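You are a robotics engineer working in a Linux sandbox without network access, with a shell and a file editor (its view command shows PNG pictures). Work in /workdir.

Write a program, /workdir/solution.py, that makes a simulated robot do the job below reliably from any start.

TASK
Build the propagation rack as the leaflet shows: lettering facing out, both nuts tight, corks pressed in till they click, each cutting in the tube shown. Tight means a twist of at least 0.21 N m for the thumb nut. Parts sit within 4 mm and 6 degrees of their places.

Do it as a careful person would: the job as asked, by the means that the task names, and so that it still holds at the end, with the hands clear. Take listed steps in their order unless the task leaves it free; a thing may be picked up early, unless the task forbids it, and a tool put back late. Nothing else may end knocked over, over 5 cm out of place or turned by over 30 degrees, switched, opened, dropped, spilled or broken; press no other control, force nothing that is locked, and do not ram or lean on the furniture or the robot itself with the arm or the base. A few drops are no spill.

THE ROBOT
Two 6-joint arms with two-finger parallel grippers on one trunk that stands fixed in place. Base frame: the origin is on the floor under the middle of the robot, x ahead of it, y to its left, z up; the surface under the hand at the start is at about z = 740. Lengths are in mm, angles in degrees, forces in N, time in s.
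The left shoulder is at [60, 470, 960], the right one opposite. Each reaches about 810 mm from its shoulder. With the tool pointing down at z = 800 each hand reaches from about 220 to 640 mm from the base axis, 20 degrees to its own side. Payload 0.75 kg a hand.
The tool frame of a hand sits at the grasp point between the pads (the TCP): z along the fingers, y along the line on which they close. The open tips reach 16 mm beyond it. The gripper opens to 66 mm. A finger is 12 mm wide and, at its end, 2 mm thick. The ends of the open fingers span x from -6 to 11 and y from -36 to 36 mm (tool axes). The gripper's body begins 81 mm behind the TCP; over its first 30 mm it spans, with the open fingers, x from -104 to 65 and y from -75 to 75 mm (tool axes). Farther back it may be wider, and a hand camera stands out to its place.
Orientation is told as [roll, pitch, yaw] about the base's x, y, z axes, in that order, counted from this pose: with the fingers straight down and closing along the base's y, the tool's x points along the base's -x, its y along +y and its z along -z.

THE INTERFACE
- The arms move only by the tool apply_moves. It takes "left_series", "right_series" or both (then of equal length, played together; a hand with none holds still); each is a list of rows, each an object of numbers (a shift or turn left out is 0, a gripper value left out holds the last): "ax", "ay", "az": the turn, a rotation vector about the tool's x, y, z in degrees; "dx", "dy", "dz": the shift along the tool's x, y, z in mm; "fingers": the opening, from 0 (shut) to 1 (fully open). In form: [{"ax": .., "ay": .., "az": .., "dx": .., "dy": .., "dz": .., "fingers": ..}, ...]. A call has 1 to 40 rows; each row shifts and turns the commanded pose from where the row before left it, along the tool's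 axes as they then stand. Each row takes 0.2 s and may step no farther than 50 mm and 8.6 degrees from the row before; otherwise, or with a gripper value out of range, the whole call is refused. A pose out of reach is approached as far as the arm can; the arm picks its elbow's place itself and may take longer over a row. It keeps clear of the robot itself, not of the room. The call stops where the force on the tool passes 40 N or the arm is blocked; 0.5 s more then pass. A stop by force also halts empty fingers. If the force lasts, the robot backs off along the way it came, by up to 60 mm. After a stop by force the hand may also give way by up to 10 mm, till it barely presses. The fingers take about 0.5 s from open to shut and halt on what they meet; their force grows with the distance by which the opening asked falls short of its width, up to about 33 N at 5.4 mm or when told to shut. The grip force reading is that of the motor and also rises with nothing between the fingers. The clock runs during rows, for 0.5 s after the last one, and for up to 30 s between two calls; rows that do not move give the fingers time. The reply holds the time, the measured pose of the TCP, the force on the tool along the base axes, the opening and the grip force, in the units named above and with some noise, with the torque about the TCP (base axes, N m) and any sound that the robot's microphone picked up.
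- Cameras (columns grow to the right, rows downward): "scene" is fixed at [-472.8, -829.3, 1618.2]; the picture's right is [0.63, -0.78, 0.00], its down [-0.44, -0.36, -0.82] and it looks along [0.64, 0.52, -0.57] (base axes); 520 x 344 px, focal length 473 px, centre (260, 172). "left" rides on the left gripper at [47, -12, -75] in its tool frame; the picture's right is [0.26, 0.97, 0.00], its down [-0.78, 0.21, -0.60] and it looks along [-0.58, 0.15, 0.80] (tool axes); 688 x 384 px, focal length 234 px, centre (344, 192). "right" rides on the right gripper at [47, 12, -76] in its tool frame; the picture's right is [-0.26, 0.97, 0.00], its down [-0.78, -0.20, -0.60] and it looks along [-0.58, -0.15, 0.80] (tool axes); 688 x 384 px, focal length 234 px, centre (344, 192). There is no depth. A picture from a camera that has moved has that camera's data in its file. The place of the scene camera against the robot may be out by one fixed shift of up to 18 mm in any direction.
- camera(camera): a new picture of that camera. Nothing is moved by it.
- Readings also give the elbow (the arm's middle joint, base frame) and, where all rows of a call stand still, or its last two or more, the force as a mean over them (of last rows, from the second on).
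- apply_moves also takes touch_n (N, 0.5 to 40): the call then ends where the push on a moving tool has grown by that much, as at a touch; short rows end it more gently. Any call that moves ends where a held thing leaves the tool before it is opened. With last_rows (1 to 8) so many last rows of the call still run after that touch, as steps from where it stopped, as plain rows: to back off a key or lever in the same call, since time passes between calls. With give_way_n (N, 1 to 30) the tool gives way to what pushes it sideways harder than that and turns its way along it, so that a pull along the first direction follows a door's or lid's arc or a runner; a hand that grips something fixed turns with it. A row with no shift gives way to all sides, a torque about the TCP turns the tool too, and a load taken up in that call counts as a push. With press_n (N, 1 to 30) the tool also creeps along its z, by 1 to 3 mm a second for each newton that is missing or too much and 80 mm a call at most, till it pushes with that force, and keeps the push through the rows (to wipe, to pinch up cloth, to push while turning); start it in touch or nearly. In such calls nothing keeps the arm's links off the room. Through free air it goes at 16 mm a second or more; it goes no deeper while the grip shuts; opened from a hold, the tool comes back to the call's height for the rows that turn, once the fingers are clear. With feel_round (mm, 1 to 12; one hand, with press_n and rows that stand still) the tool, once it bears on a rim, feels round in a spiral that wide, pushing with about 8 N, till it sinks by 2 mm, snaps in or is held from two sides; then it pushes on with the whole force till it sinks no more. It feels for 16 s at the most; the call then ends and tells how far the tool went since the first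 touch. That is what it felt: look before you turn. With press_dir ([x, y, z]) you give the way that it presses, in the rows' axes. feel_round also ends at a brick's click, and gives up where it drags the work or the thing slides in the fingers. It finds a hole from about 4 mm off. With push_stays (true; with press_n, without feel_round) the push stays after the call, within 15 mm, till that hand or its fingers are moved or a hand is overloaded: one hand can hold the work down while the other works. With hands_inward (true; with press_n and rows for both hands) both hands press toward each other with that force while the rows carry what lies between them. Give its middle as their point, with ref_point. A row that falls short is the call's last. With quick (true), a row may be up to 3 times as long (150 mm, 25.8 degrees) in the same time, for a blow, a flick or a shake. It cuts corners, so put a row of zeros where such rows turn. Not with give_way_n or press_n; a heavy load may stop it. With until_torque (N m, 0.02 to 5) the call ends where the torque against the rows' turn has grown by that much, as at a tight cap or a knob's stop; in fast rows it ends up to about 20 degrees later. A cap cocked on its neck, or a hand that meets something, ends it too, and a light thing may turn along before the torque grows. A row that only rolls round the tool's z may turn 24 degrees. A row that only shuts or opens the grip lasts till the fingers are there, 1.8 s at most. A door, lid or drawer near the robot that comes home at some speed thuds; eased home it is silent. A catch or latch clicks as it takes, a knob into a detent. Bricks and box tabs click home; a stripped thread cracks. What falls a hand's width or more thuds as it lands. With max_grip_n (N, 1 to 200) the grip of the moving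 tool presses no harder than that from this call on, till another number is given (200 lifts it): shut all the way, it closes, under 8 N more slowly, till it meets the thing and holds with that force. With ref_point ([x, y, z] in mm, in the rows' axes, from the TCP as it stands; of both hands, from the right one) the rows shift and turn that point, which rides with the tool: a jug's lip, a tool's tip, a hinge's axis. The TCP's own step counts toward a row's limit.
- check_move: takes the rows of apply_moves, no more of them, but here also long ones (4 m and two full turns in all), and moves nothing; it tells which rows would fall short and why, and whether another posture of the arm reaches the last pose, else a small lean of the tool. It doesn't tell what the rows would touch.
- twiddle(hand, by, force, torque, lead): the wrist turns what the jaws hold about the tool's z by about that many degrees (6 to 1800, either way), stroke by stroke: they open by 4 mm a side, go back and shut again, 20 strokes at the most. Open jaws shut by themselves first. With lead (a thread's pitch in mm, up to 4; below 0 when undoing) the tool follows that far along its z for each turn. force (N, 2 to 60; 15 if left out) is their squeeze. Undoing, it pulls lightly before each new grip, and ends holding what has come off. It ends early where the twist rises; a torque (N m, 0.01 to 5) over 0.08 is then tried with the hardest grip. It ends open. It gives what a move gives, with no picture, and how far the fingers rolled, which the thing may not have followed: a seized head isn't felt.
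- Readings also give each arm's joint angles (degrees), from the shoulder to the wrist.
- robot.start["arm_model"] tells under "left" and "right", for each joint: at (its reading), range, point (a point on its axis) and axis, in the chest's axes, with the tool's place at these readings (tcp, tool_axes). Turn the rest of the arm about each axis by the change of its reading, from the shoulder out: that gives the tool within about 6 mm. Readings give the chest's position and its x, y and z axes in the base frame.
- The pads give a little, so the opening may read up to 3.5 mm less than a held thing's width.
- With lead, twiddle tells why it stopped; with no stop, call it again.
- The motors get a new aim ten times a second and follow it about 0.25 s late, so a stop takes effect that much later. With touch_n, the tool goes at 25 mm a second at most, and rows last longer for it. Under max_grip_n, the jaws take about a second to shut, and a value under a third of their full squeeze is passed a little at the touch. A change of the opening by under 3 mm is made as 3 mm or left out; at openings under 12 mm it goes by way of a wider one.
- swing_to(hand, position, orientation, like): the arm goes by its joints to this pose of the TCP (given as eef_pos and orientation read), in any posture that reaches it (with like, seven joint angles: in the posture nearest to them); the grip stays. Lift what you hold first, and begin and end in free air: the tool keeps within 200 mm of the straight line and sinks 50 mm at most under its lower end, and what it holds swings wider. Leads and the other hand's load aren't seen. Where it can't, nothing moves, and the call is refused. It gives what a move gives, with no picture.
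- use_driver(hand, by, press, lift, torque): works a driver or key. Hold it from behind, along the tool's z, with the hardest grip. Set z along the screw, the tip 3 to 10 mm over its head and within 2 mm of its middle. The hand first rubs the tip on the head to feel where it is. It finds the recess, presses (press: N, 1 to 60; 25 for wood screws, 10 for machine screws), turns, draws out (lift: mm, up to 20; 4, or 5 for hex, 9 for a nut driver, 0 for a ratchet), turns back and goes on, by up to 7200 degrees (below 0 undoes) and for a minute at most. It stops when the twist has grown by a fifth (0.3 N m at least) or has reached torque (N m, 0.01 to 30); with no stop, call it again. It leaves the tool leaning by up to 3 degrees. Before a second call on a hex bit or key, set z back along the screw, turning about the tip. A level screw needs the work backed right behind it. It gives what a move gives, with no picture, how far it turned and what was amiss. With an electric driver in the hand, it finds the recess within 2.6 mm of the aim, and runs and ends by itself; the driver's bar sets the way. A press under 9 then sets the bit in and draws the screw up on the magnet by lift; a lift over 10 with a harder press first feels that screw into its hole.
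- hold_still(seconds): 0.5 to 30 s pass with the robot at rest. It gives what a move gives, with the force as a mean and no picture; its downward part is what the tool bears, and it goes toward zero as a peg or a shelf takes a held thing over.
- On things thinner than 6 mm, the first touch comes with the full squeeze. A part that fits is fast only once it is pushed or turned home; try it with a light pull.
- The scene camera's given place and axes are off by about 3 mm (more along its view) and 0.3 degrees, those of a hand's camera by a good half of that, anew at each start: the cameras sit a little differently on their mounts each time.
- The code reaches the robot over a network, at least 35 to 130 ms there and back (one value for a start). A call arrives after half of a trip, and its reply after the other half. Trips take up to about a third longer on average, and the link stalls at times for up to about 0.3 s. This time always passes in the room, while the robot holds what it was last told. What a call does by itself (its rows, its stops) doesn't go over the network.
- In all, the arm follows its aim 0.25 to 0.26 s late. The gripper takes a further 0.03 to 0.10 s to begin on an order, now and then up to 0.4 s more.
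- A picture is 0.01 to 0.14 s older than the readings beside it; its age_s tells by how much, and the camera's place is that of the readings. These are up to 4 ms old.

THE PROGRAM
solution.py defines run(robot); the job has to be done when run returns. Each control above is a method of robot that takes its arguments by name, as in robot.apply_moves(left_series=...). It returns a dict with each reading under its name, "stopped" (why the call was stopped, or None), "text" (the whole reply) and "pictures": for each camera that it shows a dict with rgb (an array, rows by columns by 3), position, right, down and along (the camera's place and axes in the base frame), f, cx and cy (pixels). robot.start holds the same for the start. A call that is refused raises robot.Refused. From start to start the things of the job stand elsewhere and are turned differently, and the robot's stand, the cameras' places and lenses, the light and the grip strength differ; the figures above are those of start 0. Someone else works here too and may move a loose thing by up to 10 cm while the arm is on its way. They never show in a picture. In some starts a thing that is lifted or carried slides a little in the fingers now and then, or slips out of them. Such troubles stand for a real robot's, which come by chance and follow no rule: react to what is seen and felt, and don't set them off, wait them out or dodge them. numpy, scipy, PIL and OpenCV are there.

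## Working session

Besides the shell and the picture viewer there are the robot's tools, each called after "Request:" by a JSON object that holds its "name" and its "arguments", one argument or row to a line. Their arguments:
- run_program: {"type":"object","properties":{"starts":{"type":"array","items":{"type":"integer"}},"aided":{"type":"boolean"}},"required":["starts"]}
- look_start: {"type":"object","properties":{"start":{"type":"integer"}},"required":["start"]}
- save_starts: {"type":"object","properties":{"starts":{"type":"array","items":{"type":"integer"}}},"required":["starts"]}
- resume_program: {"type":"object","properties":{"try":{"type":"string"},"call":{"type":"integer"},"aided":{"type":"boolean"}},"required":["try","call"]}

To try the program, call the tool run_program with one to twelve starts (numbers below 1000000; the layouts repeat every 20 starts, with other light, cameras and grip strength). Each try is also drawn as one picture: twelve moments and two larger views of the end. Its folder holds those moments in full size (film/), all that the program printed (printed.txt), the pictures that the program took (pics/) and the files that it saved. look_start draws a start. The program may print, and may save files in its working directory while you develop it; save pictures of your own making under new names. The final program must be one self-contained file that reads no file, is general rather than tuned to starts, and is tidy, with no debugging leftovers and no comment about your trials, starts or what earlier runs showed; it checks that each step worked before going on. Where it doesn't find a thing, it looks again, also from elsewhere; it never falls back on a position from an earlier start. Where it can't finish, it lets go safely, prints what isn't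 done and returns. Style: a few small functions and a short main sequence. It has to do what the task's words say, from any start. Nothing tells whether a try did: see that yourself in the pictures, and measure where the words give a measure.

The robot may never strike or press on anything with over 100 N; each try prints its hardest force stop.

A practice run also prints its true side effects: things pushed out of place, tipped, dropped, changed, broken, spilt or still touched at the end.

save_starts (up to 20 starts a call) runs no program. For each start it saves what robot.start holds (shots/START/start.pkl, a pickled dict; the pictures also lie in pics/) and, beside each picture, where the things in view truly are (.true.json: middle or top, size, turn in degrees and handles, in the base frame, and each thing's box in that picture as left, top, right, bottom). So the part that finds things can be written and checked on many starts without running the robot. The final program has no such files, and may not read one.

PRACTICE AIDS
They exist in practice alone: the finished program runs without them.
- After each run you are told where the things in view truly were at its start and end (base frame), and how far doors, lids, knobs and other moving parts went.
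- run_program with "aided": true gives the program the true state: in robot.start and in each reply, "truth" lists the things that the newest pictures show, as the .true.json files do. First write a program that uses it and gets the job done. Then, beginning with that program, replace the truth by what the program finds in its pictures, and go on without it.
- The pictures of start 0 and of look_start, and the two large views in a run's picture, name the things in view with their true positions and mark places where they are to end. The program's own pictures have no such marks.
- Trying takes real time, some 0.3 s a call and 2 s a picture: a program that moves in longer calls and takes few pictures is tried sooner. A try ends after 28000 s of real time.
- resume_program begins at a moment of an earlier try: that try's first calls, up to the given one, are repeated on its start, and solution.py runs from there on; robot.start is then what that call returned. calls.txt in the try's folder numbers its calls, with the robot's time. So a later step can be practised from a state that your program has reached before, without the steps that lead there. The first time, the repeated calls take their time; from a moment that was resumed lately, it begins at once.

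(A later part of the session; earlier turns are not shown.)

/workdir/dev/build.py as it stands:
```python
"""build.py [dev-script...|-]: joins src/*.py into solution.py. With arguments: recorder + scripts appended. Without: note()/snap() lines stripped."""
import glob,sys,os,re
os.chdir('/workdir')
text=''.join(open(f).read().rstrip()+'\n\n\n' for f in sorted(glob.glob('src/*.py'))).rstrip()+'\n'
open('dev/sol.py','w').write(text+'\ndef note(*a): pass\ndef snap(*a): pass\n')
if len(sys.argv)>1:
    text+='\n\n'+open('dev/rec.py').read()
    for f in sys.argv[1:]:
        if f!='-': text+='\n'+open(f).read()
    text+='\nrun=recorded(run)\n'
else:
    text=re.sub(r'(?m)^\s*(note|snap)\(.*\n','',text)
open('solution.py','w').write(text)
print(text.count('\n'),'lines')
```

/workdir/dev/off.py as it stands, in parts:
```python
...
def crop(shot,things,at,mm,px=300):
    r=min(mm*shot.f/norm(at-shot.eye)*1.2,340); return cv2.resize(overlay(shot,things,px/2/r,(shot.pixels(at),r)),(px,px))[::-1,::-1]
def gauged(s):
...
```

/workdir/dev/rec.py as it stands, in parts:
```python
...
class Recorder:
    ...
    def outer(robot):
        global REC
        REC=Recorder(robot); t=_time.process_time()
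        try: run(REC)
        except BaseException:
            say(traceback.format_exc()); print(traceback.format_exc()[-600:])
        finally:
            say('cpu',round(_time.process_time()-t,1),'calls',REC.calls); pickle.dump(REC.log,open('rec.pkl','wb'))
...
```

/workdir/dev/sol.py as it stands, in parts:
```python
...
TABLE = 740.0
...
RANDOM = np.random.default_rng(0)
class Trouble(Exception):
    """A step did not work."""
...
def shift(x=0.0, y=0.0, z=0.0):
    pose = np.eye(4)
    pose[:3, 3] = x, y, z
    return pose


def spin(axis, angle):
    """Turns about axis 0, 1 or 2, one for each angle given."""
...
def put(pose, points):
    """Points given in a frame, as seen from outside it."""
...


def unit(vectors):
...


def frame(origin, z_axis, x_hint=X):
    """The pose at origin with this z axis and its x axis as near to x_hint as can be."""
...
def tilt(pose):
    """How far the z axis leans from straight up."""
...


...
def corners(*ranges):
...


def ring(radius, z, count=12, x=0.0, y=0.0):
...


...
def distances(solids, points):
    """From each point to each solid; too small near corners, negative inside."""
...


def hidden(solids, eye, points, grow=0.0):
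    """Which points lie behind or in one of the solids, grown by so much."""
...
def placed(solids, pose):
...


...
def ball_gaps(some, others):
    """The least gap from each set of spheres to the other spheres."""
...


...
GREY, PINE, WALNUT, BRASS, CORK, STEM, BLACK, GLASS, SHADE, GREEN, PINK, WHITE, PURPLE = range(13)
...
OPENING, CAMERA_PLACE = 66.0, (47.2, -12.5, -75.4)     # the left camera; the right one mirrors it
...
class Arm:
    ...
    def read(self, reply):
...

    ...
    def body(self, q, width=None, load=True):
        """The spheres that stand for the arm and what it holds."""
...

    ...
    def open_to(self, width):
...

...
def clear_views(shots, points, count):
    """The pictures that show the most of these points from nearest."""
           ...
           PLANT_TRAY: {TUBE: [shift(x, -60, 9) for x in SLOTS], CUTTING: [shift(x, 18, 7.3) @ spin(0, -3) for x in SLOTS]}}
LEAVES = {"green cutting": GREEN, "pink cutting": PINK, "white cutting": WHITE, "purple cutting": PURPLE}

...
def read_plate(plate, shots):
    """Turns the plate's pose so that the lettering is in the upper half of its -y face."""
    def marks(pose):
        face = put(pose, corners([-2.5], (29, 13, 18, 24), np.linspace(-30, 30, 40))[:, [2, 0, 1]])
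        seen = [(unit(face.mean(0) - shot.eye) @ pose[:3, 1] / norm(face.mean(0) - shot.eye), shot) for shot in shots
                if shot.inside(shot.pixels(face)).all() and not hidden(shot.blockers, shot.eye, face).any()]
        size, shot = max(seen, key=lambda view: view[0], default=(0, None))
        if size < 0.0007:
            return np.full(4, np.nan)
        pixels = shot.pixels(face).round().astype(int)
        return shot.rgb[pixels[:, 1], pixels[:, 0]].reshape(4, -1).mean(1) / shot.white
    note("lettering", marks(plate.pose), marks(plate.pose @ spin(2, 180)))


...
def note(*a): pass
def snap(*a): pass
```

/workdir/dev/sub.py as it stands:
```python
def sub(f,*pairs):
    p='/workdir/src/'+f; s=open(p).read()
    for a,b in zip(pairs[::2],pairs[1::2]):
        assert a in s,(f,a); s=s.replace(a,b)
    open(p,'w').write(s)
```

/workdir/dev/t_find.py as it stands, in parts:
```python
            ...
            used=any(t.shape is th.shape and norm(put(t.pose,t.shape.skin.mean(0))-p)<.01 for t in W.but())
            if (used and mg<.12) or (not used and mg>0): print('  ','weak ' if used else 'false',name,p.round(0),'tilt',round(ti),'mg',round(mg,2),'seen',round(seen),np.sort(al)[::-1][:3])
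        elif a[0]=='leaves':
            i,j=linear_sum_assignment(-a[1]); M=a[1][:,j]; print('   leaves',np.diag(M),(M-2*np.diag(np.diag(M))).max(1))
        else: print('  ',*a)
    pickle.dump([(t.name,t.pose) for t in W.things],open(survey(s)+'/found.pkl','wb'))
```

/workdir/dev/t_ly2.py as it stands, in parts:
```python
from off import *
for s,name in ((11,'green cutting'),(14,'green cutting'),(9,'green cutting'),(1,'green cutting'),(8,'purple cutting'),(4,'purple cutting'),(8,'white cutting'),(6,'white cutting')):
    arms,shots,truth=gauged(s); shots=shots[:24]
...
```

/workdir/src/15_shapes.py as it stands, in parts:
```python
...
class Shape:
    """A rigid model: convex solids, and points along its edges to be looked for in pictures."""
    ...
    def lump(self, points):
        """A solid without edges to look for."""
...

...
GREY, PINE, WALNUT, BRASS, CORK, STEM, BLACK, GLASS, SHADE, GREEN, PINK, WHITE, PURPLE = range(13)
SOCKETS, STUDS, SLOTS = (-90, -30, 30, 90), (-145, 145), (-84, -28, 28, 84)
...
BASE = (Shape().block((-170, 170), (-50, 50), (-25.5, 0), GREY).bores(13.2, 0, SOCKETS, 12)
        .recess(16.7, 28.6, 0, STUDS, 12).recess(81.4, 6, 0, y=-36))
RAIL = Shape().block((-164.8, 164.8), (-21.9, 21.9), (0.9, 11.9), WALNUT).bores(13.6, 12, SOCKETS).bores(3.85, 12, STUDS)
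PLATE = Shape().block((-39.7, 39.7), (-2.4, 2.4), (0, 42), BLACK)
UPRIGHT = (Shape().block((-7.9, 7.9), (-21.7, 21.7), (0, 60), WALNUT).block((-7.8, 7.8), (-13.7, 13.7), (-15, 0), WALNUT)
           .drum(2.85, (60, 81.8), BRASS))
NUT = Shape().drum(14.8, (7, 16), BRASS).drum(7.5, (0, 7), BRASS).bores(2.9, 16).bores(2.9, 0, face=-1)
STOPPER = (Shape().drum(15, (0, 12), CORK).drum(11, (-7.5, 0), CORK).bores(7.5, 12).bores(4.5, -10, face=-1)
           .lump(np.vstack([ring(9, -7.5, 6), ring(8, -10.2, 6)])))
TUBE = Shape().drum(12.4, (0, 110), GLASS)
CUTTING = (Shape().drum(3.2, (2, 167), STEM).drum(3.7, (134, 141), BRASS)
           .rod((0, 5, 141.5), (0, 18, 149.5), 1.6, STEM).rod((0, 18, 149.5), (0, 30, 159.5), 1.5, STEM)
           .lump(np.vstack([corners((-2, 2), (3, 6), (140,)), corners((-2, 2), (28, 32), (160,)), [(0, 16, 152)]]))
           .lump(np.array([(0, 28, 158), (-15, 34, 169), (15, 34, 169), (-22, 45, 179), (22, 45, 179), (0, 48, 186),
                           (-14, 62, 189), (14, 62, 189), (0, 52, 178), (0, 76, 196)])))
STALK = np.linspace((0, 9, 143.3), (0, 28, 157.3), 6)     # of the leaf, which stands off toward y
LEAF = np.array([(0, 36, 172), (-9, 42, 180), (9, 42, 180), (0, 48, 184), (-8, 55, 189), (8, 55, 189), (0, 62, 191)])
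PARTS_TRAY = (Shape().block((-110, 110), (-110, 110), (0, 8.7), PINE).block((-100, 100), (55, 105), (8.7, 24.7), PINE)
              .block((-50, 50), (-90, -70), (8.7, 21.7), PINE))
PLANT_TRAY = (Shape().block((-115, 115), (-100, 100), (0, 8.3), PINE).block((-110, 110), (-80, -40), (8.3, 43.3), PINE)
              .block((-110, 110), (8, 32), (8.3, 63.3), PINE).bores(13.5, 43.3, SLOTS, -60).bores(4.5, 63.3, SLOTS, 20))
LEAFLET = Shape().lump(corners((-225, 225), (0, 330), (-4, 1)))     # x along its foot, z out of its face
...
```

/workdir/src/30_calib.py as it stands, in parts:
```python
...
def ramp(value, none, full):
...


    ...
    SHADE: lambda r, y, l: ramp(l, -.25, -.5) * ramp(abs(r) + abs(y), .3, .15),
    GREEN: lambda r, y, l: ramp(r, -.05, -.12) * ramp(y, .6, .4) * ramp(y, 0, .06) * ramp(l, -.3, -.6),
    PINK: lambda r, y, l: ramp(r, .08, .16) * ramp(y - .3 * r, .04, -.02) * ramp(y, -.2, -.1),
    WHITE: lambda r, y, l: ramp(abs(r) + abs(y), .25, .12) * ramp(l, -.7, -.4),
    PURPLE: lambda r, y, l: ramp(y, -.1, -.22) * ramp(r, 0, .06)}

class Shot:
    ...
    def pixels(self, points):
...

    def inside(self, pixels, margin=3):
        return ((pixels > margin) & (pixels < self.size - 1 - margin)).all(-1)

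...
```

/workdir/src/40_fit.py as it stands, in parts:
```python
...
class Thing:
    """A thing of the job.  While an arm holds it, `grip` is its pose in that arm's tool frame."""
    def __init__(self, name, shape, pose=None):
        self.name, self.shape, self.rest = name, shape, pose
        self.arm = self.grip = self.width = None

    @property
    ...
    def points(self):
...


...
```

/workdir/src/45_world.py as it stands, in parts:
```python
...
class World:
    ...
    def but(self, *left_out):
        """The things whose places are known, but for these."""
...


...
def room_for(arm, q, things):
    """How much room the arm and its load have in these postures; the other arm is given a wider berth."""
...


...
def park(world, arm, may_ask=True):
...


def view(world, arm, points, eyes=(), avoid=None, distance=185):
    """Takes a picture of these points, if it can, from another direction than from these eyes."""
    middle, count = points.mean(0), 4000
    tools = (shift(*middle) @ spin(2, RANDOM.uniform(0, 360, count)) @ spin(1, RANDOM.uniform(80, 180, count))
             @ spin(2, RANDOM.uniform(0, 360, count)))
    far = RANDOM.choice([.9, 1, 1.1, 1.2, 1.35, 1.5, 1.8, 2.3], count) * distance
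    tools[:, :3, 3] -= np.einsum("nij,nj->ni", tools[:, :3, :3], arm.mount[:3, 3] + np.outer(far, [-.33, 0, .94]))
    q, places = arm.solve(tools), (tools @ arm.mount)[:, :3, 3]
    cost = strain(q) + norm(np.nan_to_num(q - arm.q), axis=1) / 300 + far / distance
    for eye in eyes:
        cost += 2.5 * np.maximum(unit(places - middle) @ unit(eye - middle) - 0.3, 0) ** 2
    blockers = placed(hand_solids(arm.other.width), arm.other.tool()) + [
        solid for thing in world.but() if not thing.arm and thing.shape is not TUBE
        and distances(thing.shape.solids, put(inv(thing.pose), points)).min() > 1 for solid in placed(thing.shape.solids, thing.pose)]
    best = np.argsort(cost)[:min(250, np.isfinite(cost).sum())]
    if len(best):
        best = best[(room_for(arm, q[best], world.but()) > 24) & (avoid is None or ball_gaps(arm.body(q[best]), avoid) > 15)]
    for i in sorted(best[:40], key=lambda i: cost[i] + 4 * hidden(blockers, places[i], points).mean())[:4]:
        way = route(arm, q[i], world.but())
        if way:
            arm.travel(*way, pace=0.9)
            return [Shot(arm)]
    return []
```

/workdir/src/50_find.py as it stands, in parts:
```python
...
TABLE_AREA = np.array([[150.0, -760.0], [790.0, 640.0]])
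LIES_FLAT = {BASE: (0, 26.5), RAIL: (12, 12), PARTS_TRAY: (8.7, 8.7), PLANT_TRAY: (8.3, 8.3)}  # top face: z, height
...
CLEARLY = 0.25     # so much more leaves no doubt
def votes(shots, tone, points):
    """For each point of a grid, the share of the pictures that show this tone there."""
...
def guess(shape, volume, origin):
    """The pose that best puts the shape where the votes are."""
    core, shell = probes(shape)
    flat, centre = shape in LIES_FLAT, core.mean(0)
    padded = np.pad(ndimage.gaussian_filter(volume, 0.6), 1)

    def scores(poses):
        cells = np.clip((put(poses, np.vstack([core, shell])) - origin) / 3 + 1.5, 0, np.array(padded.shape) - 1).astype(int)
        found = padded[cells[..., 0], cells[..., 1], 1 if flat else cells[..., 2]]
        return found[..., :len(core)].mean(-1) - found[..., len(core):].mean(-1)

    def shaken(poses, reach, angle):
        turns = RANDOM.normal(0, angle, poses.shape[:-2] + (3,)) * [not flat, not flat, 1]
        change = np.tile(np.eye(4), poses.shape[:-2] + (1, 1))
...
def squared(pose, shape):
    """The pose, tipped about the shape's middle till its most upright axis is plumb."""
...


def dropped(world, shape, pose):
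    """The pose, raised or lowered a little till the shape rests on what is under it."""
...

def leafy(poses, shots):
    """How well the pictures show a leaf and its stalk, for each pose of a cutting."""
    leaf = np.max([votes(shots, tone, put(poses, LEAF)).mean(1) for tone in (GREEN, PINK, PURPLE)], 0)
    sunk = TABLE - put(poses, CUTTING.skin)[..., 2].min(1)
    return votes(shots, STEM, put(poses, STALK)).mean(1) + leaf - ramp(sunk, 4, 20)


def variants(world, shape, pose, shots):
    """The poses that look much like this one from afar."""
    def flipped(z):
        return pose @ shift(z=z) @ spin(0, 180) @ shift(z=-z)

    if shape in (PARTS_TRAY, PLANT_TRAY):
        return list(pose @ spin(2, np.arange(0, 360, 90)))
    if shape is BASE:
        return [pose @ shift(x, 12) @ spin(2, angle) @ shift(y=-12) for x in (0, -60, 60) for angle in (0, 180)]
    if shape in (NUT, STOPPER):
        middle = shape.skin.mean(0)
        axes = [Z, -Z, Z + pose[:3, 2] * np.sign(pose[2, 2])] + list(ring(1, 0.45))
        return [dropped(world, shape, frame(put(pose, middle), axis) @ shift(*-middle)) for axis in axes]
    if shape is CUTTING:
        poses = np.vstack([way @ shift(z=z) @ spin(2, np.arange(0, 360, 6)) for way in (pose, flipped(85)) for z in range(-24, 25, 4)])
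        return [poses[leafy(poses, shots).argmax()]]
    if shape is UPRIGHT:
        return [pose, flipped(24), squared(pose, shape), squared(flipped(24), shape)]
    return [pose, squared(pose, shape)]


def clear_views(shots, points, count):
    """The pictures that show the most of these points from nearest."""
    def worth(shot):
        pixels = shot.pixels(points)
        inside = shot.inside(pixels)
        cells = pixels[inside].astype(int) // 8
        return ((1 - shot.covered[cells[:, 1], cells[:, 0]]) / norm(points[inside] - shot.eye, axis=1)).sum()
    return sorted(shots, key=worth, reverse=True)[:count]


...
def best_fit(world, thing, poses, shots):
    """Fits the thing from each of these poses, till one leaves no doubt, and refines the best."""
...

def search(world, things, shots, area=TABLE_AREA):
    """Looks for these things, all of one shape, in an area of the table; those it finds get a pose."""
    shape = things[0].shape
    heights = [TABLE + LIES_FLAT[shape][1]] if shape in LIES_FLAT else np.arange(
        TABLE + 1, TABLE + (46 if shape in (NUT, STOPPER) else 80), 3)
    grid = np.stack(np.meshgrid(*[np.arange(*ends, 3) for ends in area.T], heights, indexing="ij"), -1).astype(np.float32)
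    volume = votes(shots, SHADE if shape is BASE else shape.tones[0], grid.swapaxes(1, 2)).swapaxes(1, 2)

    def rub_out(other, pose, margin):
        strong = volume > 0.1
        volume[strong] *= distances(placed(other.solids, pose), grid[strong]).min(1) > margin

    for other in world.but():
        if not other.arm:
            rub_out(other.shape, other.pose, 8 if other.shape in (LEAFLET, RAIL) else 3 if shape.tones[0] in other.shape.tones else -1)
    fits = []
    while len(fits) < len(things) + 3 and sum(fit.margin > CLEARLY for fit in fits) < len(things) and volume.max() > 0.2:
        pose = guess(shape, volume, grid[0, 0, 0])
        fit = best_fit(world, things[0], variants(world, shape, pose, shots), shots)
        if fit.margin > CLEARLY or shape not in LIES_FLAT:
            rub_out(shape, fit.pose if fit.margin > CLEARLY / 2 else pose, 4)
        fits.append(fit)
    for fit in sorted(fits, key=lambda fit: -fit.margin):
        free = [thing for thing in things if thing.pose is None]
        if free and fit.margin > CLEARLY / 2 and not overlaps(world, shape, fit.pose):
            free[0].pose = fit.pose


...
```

```bash
cd /workdir/dev; export OMP_NUM_THREADS=1 OPENBLAS_NUM_THREADS=1; python3 - <<'E'
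from sub import sub
sub('30_calib.py','GREEN: lambda r, y, l: ramp(r, -.05, -.12) * ramp(y, .6, .4) * ramp(y, 0, .06) * ramp(l, -.3, -.6),',
'GREEN: lambda r, y, l: ramp(r - .3 * y, -.02, -.08) * ramp(y, .8, .6) * ramp(y, 0, .06) * ramp(l, -.3, -.6),',
'PINK: lambda r, y, l: ramp(r, .08, .16) * ramp(y - .3 * r, .04, -.02) * ramp(y, -.2, -.1),',
'PINK: lambda r, y, l: ramp(r, .08, .16) * ramp(y - .5 * r, .04, -.02) * ramp(y, -.2, -.1) * ramp(l, -.75, -.45),',
'PURPLE: lambda r, y, l: ramp(y, -.1, -.22) * ramp(r, 0, .06)}',
'PURPLE: lambda r, y, l: ramp(r - .5 * y, .05, .14) * ramp(r, 0, .06) * ramp(y, .3, .15) * ramp(l + 2 * y, -.3, -.55)}')
s=open('../src/50_find.py').read()
a=s.index('def leafy'); b=s.index('def clear_views')
s=s[:a]+'''def leafy(poses, shots):
    """How well the pictures show the ends of the stem, the leaf and its stalk, for each pose of a cutting."""
    leaf = np.max([votes(shots, tone, put(poses, LEAF)).mean(1) for tone in (GREEN, PINK, PURPLE)], 0)
    ends = votes(shots, STEM, put(poses, np.outer([5, 9, 160, 164, -2, -6, 171, 175], Z))) @ np.repeat([1, -1], 4) / 4
    sunk = TABLE - put(poses, CUTTING.skin)[..., 2].min(1)
    return votes(shots, STEM, put(poses, STALK)).mean(1) + leaf + ends - ramp(sunk, 4, 20)


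def variants(world, thing, pose, shots):
    """The poses that look much like this one from afar."""
    def flipped(z):
        return pose @ shift(z=z) @ spin(0, 180) @ shift(z=-z)

    shape = thing.shape
    if shape in (PARTS_TRAY, PLANT_TRAY):
        return list(pose @ spin(2, np.arange(0, 360, 90)))
    if shape is BASE:
        return [pose @ shift(x, 12) @ spin(2, angle) @ shift(y=-12) for x in (0, -60, 60) for angle in (0, 180)]
    if shape in (NUT, STOPPER):
        middle = shape.skin.mean(0)
        axes = [Z, -Z, Z + pose[:3, 2] * np.sign(pose[2, 2])] + list(ring(1, 0.45))
        return [dropped(world, shape, frame(put(pose, middle), axis) @ shift(*-middle)) for axis in axes]
    if shape is CUTTING:
        pose = best_fit(world, thing, [pose], shots).pose
        poses = np.vstack([way @ shift(z=z) @ spin(2, np.arange(0, 360, 6)) for way in (pose, flipped(85)) for z in range(-60, 61, 3)])
        return [poses[leafy(poses, shots).argmax()]]
    if shape is UPRIGHT:
        return [way @ shift(z=z) for way in (pose, flipped(24), squared(pose, shape), squared(flipped(24), shape)) for z in (0, -6, 6)]
    return [pose, squared(pose, shape)]


'''+s[b:]
a=s.index('def search');
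s=s[:a]+'''def search(world, things, shots, area, top):
    """Looks for these things, all of one shape, in an area of the table and up to some height above it."""
    shape = things[0].shape
    heights = [TABLE + LIES_FLAT[shape][1]] if shape in LIES_FLAT else np.arange(TABLE + 1, TABLE + top, 3)
    grid = np.stack(np.meshgrid(*[np.arange(*ends, 3) for ends in area.T], heights, indexing="ij"), -1).astype(np.float32)
    volume = votes(shots, SHADE if shape is BASE else shape.tones[0], grid.swapaxes(1, 2)).swapaxes(1, 2)

    def rub_out(other, pose):
        margin = 8 if other in (LEAFLET, RAIL) else 3 if shape.tones[0] in other.tones else -1
        strong = volume > 0.1
        clear = distances(placed(other.solids, pose), grid[strong]).min(1) > margin
        if other is shape and shape not in LIES_FLAT:
            clear &= cdist(grid[strong][:, :2], put(pose, shape.skin)[::2, :2]).min(1) > 9
        volume[strong] *= clear

    for other in world.but():
        if not other.arm:
            rub_out(other.shape, other.pose)
    fits = []
    while len(fits) < len(things) + 3 and sum(fit.margin > CLEARLY for fit in fits) < len(things) and volume.max() > 0.2:
        pose = guess(shape, volume, grid[0, 0, 0])
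        fit = best_fit(world, things[0], variants(world, things[0], pose, shots), shots)
        if shape not in LIES_FLAT:
            rub_out(shape, fit.pose if fit.margin > 0 else pose)
        fits.append(fit)
    for fit in sorted(fits, key=lambda fit: -fit.margin):
        free = [thing for thing in things if thing.pose is None]
        if free and fit.margin > 0 and not overlaps(world, shape, fit.pose):
            free[0].pose, free[0].margin = fit.pose, fit.margin


def overlaps(world, shape, pose):
    """Whether another thing of this shape is known to be there."""
    middle = put(pose, shape.skin[::3]).mean(0)
    return any(other.shape is shape and norm(other.points().mean(0) - middle) < 20 for other in world.but())
'''
open('../src/50_find.py','w').write(s)
sub('40_fit.py','''        self.arm = self.grip = self.width = None
''','''        self.arm = self.grip = self.width = self.margin = self.colours = None
''')
sub('45_world.py','''def view(world, arm, points, eyes=(), avoid=None, distance=185):''','''def view(world, arm, points, eyes=(), avoid=None, distance=185, flattest=100):''',
'spin(1, RANDOM.uniform(80, 180, count))','spin(1, 180 - RANDOM.uniform(0, flattest, count))',
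'''        best = best[(room_for(arm, q[best], world.but()) > 24) & (avoid is None or ball_gaps(arm.body(q[best]), avoid) > 15)]''',
'''        room = room_for(arm, q[best], world.but() + [Thing("far side", FAR_SIDE, shift())])
        best = best[(room > 24) & (avoid is None or ball_gaps(arm.body(q[best]), avoid) > 15)]''')
s=open('../src/15_shapes.py').read().rstrip()+'''
FAR_SIDE = Shape().lump(corners((660, 1100), (-900, 900), (600, 840)))     # of the table, where other things may lie
'''
open('../src/15_shapes.py','w').write(s)
E
cat > ../src/56_all.py <<'E'
# ---------------------------------------------------------------- finding everything

HOLDERS = {PARTS_TRAY: {PLATE: [shift(0, -80, 9)], UPRIGHT: [shift(x, 80, 24.5) for x in (-50, 50)],
                        STOPPER: [shift(x, -30, 19) for x in (-81, -27, 27, 81)]},
           PLANT_TRAY: {TUBE: [shift(x, -60, 9) for x in SLOTS], CUTTING: [shift(x, 18, 7.3) @ spin(0, -3) for x in SLOTS]}}
LEAVES = {"green cutting": GREEN, "pink cutting": PINK, "white cutting": WHITE, "purple cutting": PURPLE}    # from left to right


def missing(world, shape=None):
    return [thing for thing in world.things if thing.pose is None and shape in (None, thing.shape)]


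def look_in_holders(world, shots):
    for tray in world.but():
        for shape, offsets in HOLDERS.get(tray.shape, {}).items():
            for pose in tray.pose @ np.array(offsets):
                if missing(world, shape) and not overlaps(world, shape, pose):
                    thing = missing(world, shape)[0]
                    fit = best_fit(world, thing, [pose], shots)
                    if fit.margin > CLEARLY / 5:
                        thing.pose, thing.margin = fit.pose, fit.margin + CLEARLY


def tell_leaves_apart(world):
    """Deals the places of the loose cuttings out among them by the colours of their leaves."""
    cuttings = [thing for thing in world.but(*world.rack) if thing.shape is CUTTING and not thing.arm]
    suits = [[other.colours[cutting.name] for other in cuttings] for cutting in cuttings]
    note("leaves", np.array(suits))
    dealt = [(cuttings[i].pose, cuttings[i].colours, cuttings[i].margin) for i in linear_sum_assignment(suits, True)[1]]
    for cutting, found in zip(cuttings, dealt):
        cutting.pose, cutting.colours, cutting.margin = found


def read_plate(plate, shots):
    """Turns the plate's pose so that the lettering is in the upper half of its -y face, by the best view of a face."""
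    band = corners(np.linspace(-30, 30, 40), [-2.5], (27, 29, 31))
    views = [(unit(put(pose, band[0]) - shot.eye) @ pose[:3, 1] / norm(put(pose, band[0]) - shot.eye), shot, pose)
             for pose in plate.pose @ spin(2, np.array([0, 180])) for shot in shots
             if shot.inside(shot.pixels(put(pose, band)), 30).all() and not hidden(shot.blockers, shot.eye, put(pose, band)).any()]
    size, shot, pose = max(views, key=lambda view: view[0], default=(0, None, None))
    if size < 0.0007:
        return
    upper, middle, lower = [shot.colours(put(pose, band - [0, 0, down])).mean() / shot.white for down in (0, 10.5, 16)]
    note("lettering", size, np.array([upper, middle, lower]))
    if upper > 0.33:
        plate.pose = pose
    elif min(middle, lower) > 0.3:
        plate.pose = pose @ shift(z=42) @ spin(1, 180)
    else:
        plate.pose = pose @ spin(2, 180)


def find_missing(world, shots, area=TABLE_AREA, top=70):
    """Looks in these pictures for all things whose places are not known; gives those that it found."""
    sought = missing(world)
    for shape in (RAIL, BASE, PARTS_TRAY, PLANT_TRAY, None, UPRIGHT, NUT, STOPPER, CUTTING, PLATE, TUBE):
        if shape is None:
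            look_in_holders(world, shots)
        elif missing(world, shape):
            search(world, missing(world, shape), shots, area, top)
    found = [thing for thing in sought if thing.pose is not None]
    for thing in found:
        if thing.shape is PLATE:
            read_plate(thing, shots)
        if thing.shape is CUTTING:
            thing.colours = {name: votes(shots, tone, put(thing.pose, LEAF)[None]).mean() for name, tone in LEAVES.items()}
    if any(thing.shape is CUTTING for thing in found) and not missing(world, CUTTING):
        tell_leaves_apart(world)
    return found


def look_at(world, place, count, distance):
    """Pictures of a place from above and from several sides, by the arms that hold nothing."""
    shots = []
    for arm in sorted(world.arms, key=lambda arm: norm(arm.shoulder[:2, 3] - place[:2])):
        if not arm.held and len(shots) < count:
            if not arm.other.held:
                park(world, arm.other)
            arm.open_to(OPENING)
            for _ in range(count - len(shots)):
                shots += view(world, arm, place + ring(30, 0), [shot.eye for shot in shots], None, distance, 50)
    return shots


def look_closer(world, thing):
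    """Finds a thing anew from near where it was last seen; its place is unknown if it does not show clearly."""
    place, last = thing.points().mean(0), thing.pose
    shots = look_at(world, place, 4, 215)
    others, thing.pose = missing(world), None
    fit = best_fit(world, thing, [last], shots)
    if fit.margin > CLEARLY and thing.shape is not CUTTING:
        thing.pose, thing.margin = fit.pose, fit.margin
    elif shots:
        reach = 130 + np.ptp(thing.shape.skin, axis=0).max() / 2
        find_missing(world, shots, place[:2] + [[-reach], [reach]], 130)
    for found in world.but():
        if found in (thing, *others) and found.margin < CLEARLY / 3:
            found.pose = None
    snap("closer_" + thing.name, shots, world.but(), place, 110)


def find_all(world, shots):
    """Goes on looking, from ever new viewpoints, till every thing has been seen clearly."""
    for _ in range(4):
        if not shots:
            shots = [shot for y, x in itertools.product(range(450, -601, -210), (280, 520))
                     for shot in look_at(world, np.array([x, y, TABLE]), 2, 290)]
        for thing in find_missing(world, shots):
            if thing.pose is not None and (thing.margin < CLEARLY * 0.6 or thing.shape is CUTTING and tilt(thing.pose) > 20):
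                look_closer(world, thing)
        if not missing(world):
            return
        shots = []
    raise Trouble("the %s is nowhere to be seen" % missing(world)[0].name)
E
python3 - <<'E'
from sub import sub
sub('30_calib.py','''    def inside(self''','''    def colours(self, points):
        columns, rows = self.pixels(points).round().astype(int).clip(0, self.size - 1).T
        return self.rgb[rows, columns]

    def inside(self''')
s=open('t_find.py').read()
s=s.replace("i,j=linear_sum_assignment(-a[1]); M=a[1][:,j];","i,j=linear_sum_assignment(-a[1]); M=a[1][:,j];").replace("(not used and mg>0)","(not used and mg>0 and th.shape not in LIES_FLAT and th.shape is not CUTTING)")
open('t_find.py','w').write(s)
E
cd ..; python3 dev/build.py -; cd dev; (python3 t_find.py 0 1 2 3 4 5 6 7 8 9 > /tmp/a.txt 2>&1 &  python3 t_find.py 10 11 12 13 14 15 16 17 18 19 > /tmp/b.txt 2>&1; wait); cat /tmp/a.txt /tmp/b.txt | tr -s ' ' | cut -c1-120
```

```text
1862 lines
START 0 cpu 12 missing ['nut']
 lettering 0.0015204585582536422 [0.08 0.06 0.25]
 leaves [0.75 0.82 0.9 0.87] [0.03 0.02 0.29 0.02]
START 1 cpu 19 missing []
 weak tube [ 371. -428. 804.] tilt 1 mg 0.12 seen 204 [0.37]
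 weak tube [ 371. -484. 805.] tilt 0 mg 0.07 seen 198 [0.33]
 false nut [ 783. -135. 786.] tilt 0 mg 0.01 seen 155 [0.4 0.39 0.38]
 lettering 0.0013943394146799322 [0.11 0.14 0.38]
 leaves [0.71 0.75 0.94 0.87] [0. 0.02 0.38 0. ]
START 2 cpu 11 missing []
 lettering 0.0013609872878292243 [0.07 0.08 0.38]
 leaves [0.85 0.9 0.96 0.94] [0. 0. 0.11 0.02]
START 3 cpu 10 missing []
 lettering 0.0007332710380798981 [0.8 0.28 0.19]
 leaves [0.72 0.72 0.93 0.84] [0.02 0.03 0.43 0.03]
START 4 cpu 14 missing []
 OFF tube [ 402. -224. 807.] d 4.5 tilt 2 0
 OFF tube [ 395. -279. 805.] d 3.1 tilt 1 0
 OFF tube [ 379. -389. 807.] d 3.0 tilt 1 0
 OFF cork [369. 231. 752.] d 215.6 tilt 58 0
 false upright [690. 126. 798.] tilt 85 mg 0.12 seen 345 [0.48 0.47 0.47]
 lettering 0.001317217839588317 [0.07 0.06 0.25]
 leaves [0.85 0.31 0.96 0.77] [0.03 0.01 0.1 0.66]
START 5 cpu 12 missing []
 OFF cork [364. 127. 753.] d 211.1 tilt 90 0
 lettering 0.0015491933775430467 [0.08 0.05 0.26]
 leaves [0.81 0.79 0.88 0.88] [0.04 0.02 0.29 0.01]
START 6 cpu 9 missing []
 lettering 0.0008091620531321853 [0.67 0.26 0.32]
 leaves [0.8 0.91 0.9 0.93] [0.03 0.02 0.15 0.02]
START 7 cpu 7 missing []
 lettering 0.001507473769841287 [0.07 0.05 0.23]
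 leaves [0.76 0.87 0.89 0.85] [0.04 0.02 0.22 0.02]
START 8 cpu 14 missing ['nut']
 OFF tube [ 304. -495. 804.] d 3.6 tilt 2 0
 OFF white cutting [ 467. -544. 764.] d 7.8 tilt 90 90
 lettering 0.0015556289327987834 [0.09 0.05 0.42]
 leaves [0.81 0.83 0.86 0.56] [0.04 0.04 0.12 0.05]
START 9 cpu 12 missing []
 lettering 0.0010468542964473138 [0.09 0.08 0.35]
 leaves [0.66 0.94 0.95 0.94] [0. 0.01 0.07 0.03]
START 10 cpu 9 missing []
 lettering 0.0015555817605216995 [0.09 0.06 0.31]
 leaves [0.73 0.82 0.9 0.85] [0.03 0.05 0.28 0.02]
START 11 cpu 11 missing []
 OFF cork [440. 135. 753.] d 147.2 tilt 64 0
 weak tube [ 410. -497. 803.] tilt 1 mg 0.09 seen 193 [0.34]
 lettering 0.0012014656915475287 [0.06 0.04 0.16]
 leaves [0.65 0.92 0.92 0.92] [0. 0.01 0.1 0.03]
START 12 cpu 11 missing ['purple cutting']
 OFF green cutting [ 490. -266. 844.] d 111.9 tilt 3 3
 OFF pink cutting [ 490. -322. 844.] d 56.3 tilt 3 3
 OFF white cutting [ 490. -379. 844.] d 143.0 tilt 3 90
 lettering 0.0010784008048990625 [0.08 0.04 0.19]
START 13 cpu 18 missing []
 OFF white cutting [ 438. -552. 766.] d 10.5 tilt 91 90
 weak tube [ 319. -484. 804.] tilt 1 mg 0.08 seen 229 [0.34]
 lettering 0.0015414261164559057 [0.09 0.12 0.35]
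 leaves [0.74 0.65 0.76 0.87] [0.02 0.1 0.5 0.02]
START 14 cpu 11 missing []
 OFF nut [487. 309. 757.] d 1.2 tilt 10 0
 OFF green cutting [ 705. -389. 764.] d 5.7 tilt 94 90
 lettering 0.0012968393044839105 [0.1 0.13 0.35]
 leaves [0.54 0.82 0.97 0.95] [0. 0.01 0.35 0.01]
START 15 cpu 11 missing []
 weak tube [ 416. -444. 804.] tilt 0 mg 0.11 seen 184 [0.35]
 lettering 0.0012889291394003167 [0.08 0.06 0.23]
 leaves [0.84 0.84 0.95 0.93] [0. 0. 0.28 0. ]
START 16 cpu 8 missing []
 lettering 0.0013941403127332346 [0.08 0.12 0.31]
 leaves [0.62 0.83 0.91 0.87] [0. 0.02 0.24 0.1 ]
START 17 cpu 12 missing []
 OFF upright [637. 466. 748.] d 7.0 tilt 90 90
 OFF cork [442. 437. 760.] d 7.0 tilt 0 0
 OFF cork [441. 382. 760.] d 5.6 tilt 0 0
 lettering 0.0013354820153035321 [0.06 0.04 0.14]
 leaves [0.7 0.95 0.96 0.94] [0. 0. 0.13 0.1 ]
START 18 cpu 9 missing []
 weak tube [ 347. -436. 804.] tilt 1 mg 0.09 seen 205 [0.34]
 lettering 0.0008338637889365076 [0.67 0.21 0.31]
 leaves [0.81 0.93 0.96 0.96] [0. 0. 0.13 0. ]
START 19 cpu 14 missing []
 OFF cork [264. 83. 750.] d 195.6 tilt 180 0
 lettering 0.0012093402998881052 [0.07 0.11 0.31]
 leaves [0.44 0.89 0.84 0.86] [0.01 0.04 0.24 0.05]
```

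```bash
cd /workdir/dev; export OMP_NUM_THREADS=1 OPENBLAS_NUM_THREADS=1; cat > t_nut.py <<'E'
from t_find import *
rows=[]
for s in (0,8,1,14):
    arms,shots,truth=gauged(s); shots=shots[:24]
    for t in truth:
        if t['name']=='thumb nut':
            c=np.array(t['centre'],float); g=c+corners(range(-12,13,3),range(-12,13,3),(0,3,6))
            v=votes(shots,BRASS,g[None]); print(s,c,np.percentile(v,[10,50,90]))
            th=Thing('n',NUT,shift(*c)@shift(z=-8))
            rows.append(np.hstack([crop(h,[th],c,25,170) for h in clear_views(shots,c+ring(15,0),7)]))
    g=corners(range(660,790,3),range(-400,0,3),range(745,810,6)); print('cloth',votes(shots,BRASS,g.reshape(100,-1,3) if len(g)%100==0 else g[:len(g)//100*100].reshape(100,-1,3)).max())
cv2.imwrite('/workdir/v/a.png',np.vstack(rows))
E
python3 t_nut.py
```

```text
0 [388. 263. 757.] [0.36 0.78 0.85]
0 [268. 181. 757.] [0.29 0.49 0.67]
cloth 0.93660015
8 [388. 300. 757.] [0.39 0.69 0.81]
8 [388. 210. 757.] [0.41 0.8  0.85]
cloth 0.9674328
1 [438. 300. 757.] [0.17 0.69 0.82]
1 [438. 210. 757.] [0.13 0.77 0.86]
cloth 0.93955487
14 [488. 400. 757.] [0.24 0.81 0.94]
14 [488. 310. 757.] [0.17 0.82 0.96]
cloth 0.9321609
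```

View /workdir/v/a.png

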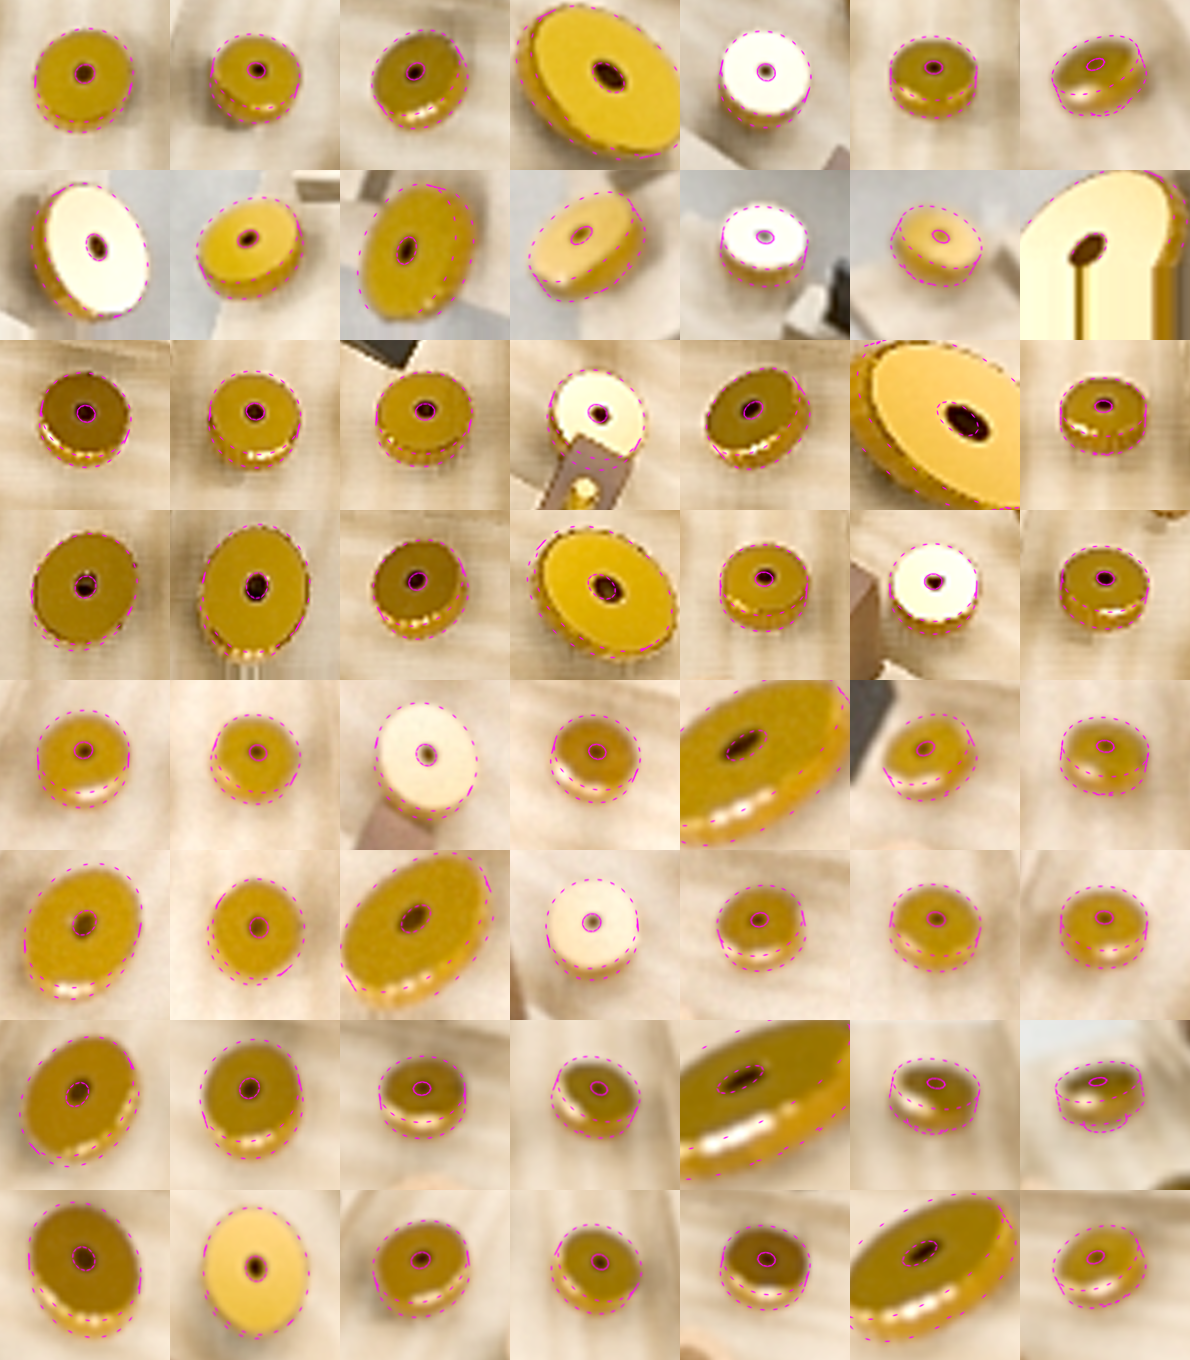

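```bash
cd /workdir/dev; export OMP_NUM_THREADS=1 OPENBLAS_NUM_THREADS=1; python3 - <<'E'
from sub import sub
sub('50_find.py','''    padded = np.pad(ndimage.gaussian_filter(volume, 0.6), 1)
''','''    smooth = ndimage.gaussian_filter(volume, 0.6)
''','''        cells = np.clip((put(poses, np.vstack([core, shell])) - origin) / 3 + 1.5, 0, np.array(padded.shape) - 1).astype(int)
        found = padded[cells[..., 0], cells[..., 1], 1 if flat else cells[..., 2]]
        return found''','''        cells = ((put(poses, np.vstack([core, shell])) - origin) / 3).round().astype(int)
        found = smooth[tuple(np.moveaxis(cells.clip(0, np.array(smooth.shape) - 1), -1, 0))] * (flat | (cells[..., 2] >= 0))
        return found''')
s=open('t_find.py').read()
s=s.replace("print('   leaves',np.diag(M),(M-2*np.diag(np.diag(M))).max(1))","(np.diag(M).min()<.4) and print('   leaves',np.diag(M),(M-2*np.diag(np.diag(M))).max(1))").replace("else: print('  ',*a)","").replace("(used and mg<.12)","(used and mg<.15 and name!='tube')")
open('t_find.py','w').write(s)
E
cd ..; python3 dev/build.py -; cd dev; (python3 t_find.py 0 1 2 3 4 5 6 7 8 9 > /tmp/a.txt 2>&1 &  python3 t_find.py 10 11 12 13 14 15 16 17 18 19 > /tmp/b.txt 2>&1; wait); cat /tmp/a.txt /tmp/b.txt | tr -s ' ' | cut -c1-120
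```

```text
1862 lines
START 0 cpu 12 missing []
START 1 cpu 20 missing []
 false nut [ 794. -122. 804.] tilt 74 mg 0.02 seen 127 [0.35 0.32 0.28]
 weak cork [342. 170. 759.] tilt 0 mg 0.13 seen 298 [0.52 0.51 0.3 ]
START 2 cpu 10 missing []
START 3 cpu 10 missing []
START 4 cpu 14 missing []
 OFF tube [ 402. -224. 807.] d 4.5 tilt 2 0
 OFF tube [ 395. -279. 805.] d 3.1 tilt 1 0
 OFF tube [ 379. -389. 807.] d 3.0 tilt 1 0
 OFF cork [369. 231. 752.] d 215.6 tilt 58 0
 leaves [0.85 0.37 0.96 0.77] [0.04 0.01 0.1 0.66]
START 5 cpu 12 missing []
 OFF cork [364. 127. 753.] d 211.1 tilt 90 0
START 6 cpu 10 missing []
START 7 cpu 8 missing []
START 8 cpu 11 missing []
 OFF tube [ 304. -495. 804.] d 3.6 tilt 2 0
 OFF white cutting [ 467. -546. 764.] d 8.7 tilt 89 90
START 9 cpu 12 missing []
START 10 cpu 9 missing []
START 11 cpu 11 missing []
 OFF cork [440. 135. 753.] d 147.2 tilt 64 0
START 12 cpu 11 missing []
START 13 cpu 18 missing []
 OFF white cutting [ 413. -566. 766.] d 30.6 tilt 90 90
 weak purple cutting [ 428. -586. 744.] tilt 90 mg 0.09 seen 205 [0.45]
START 14 cpu 11 missing []
 OFF nut [487. 309. 757.] d 1.2 tilt 10 0
START 15 cpu 10 missing []
START 16 cpu 9 missing []
START 17 cpu 12 missing []
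 OFF upright [637. 466. 748.] d 7.0 tilt 90 90
 OFF cork [442. 437. 760.] d 7.0 tilt 0 0
 OFF cork [441. 382. 760.] d 5.6 tilt 0 0
START 18 cpu 10 missing []
START 19 cpu 15 missing []
 OFF cork [264. 83. 750.] d 195.6 tilt 180 0
```

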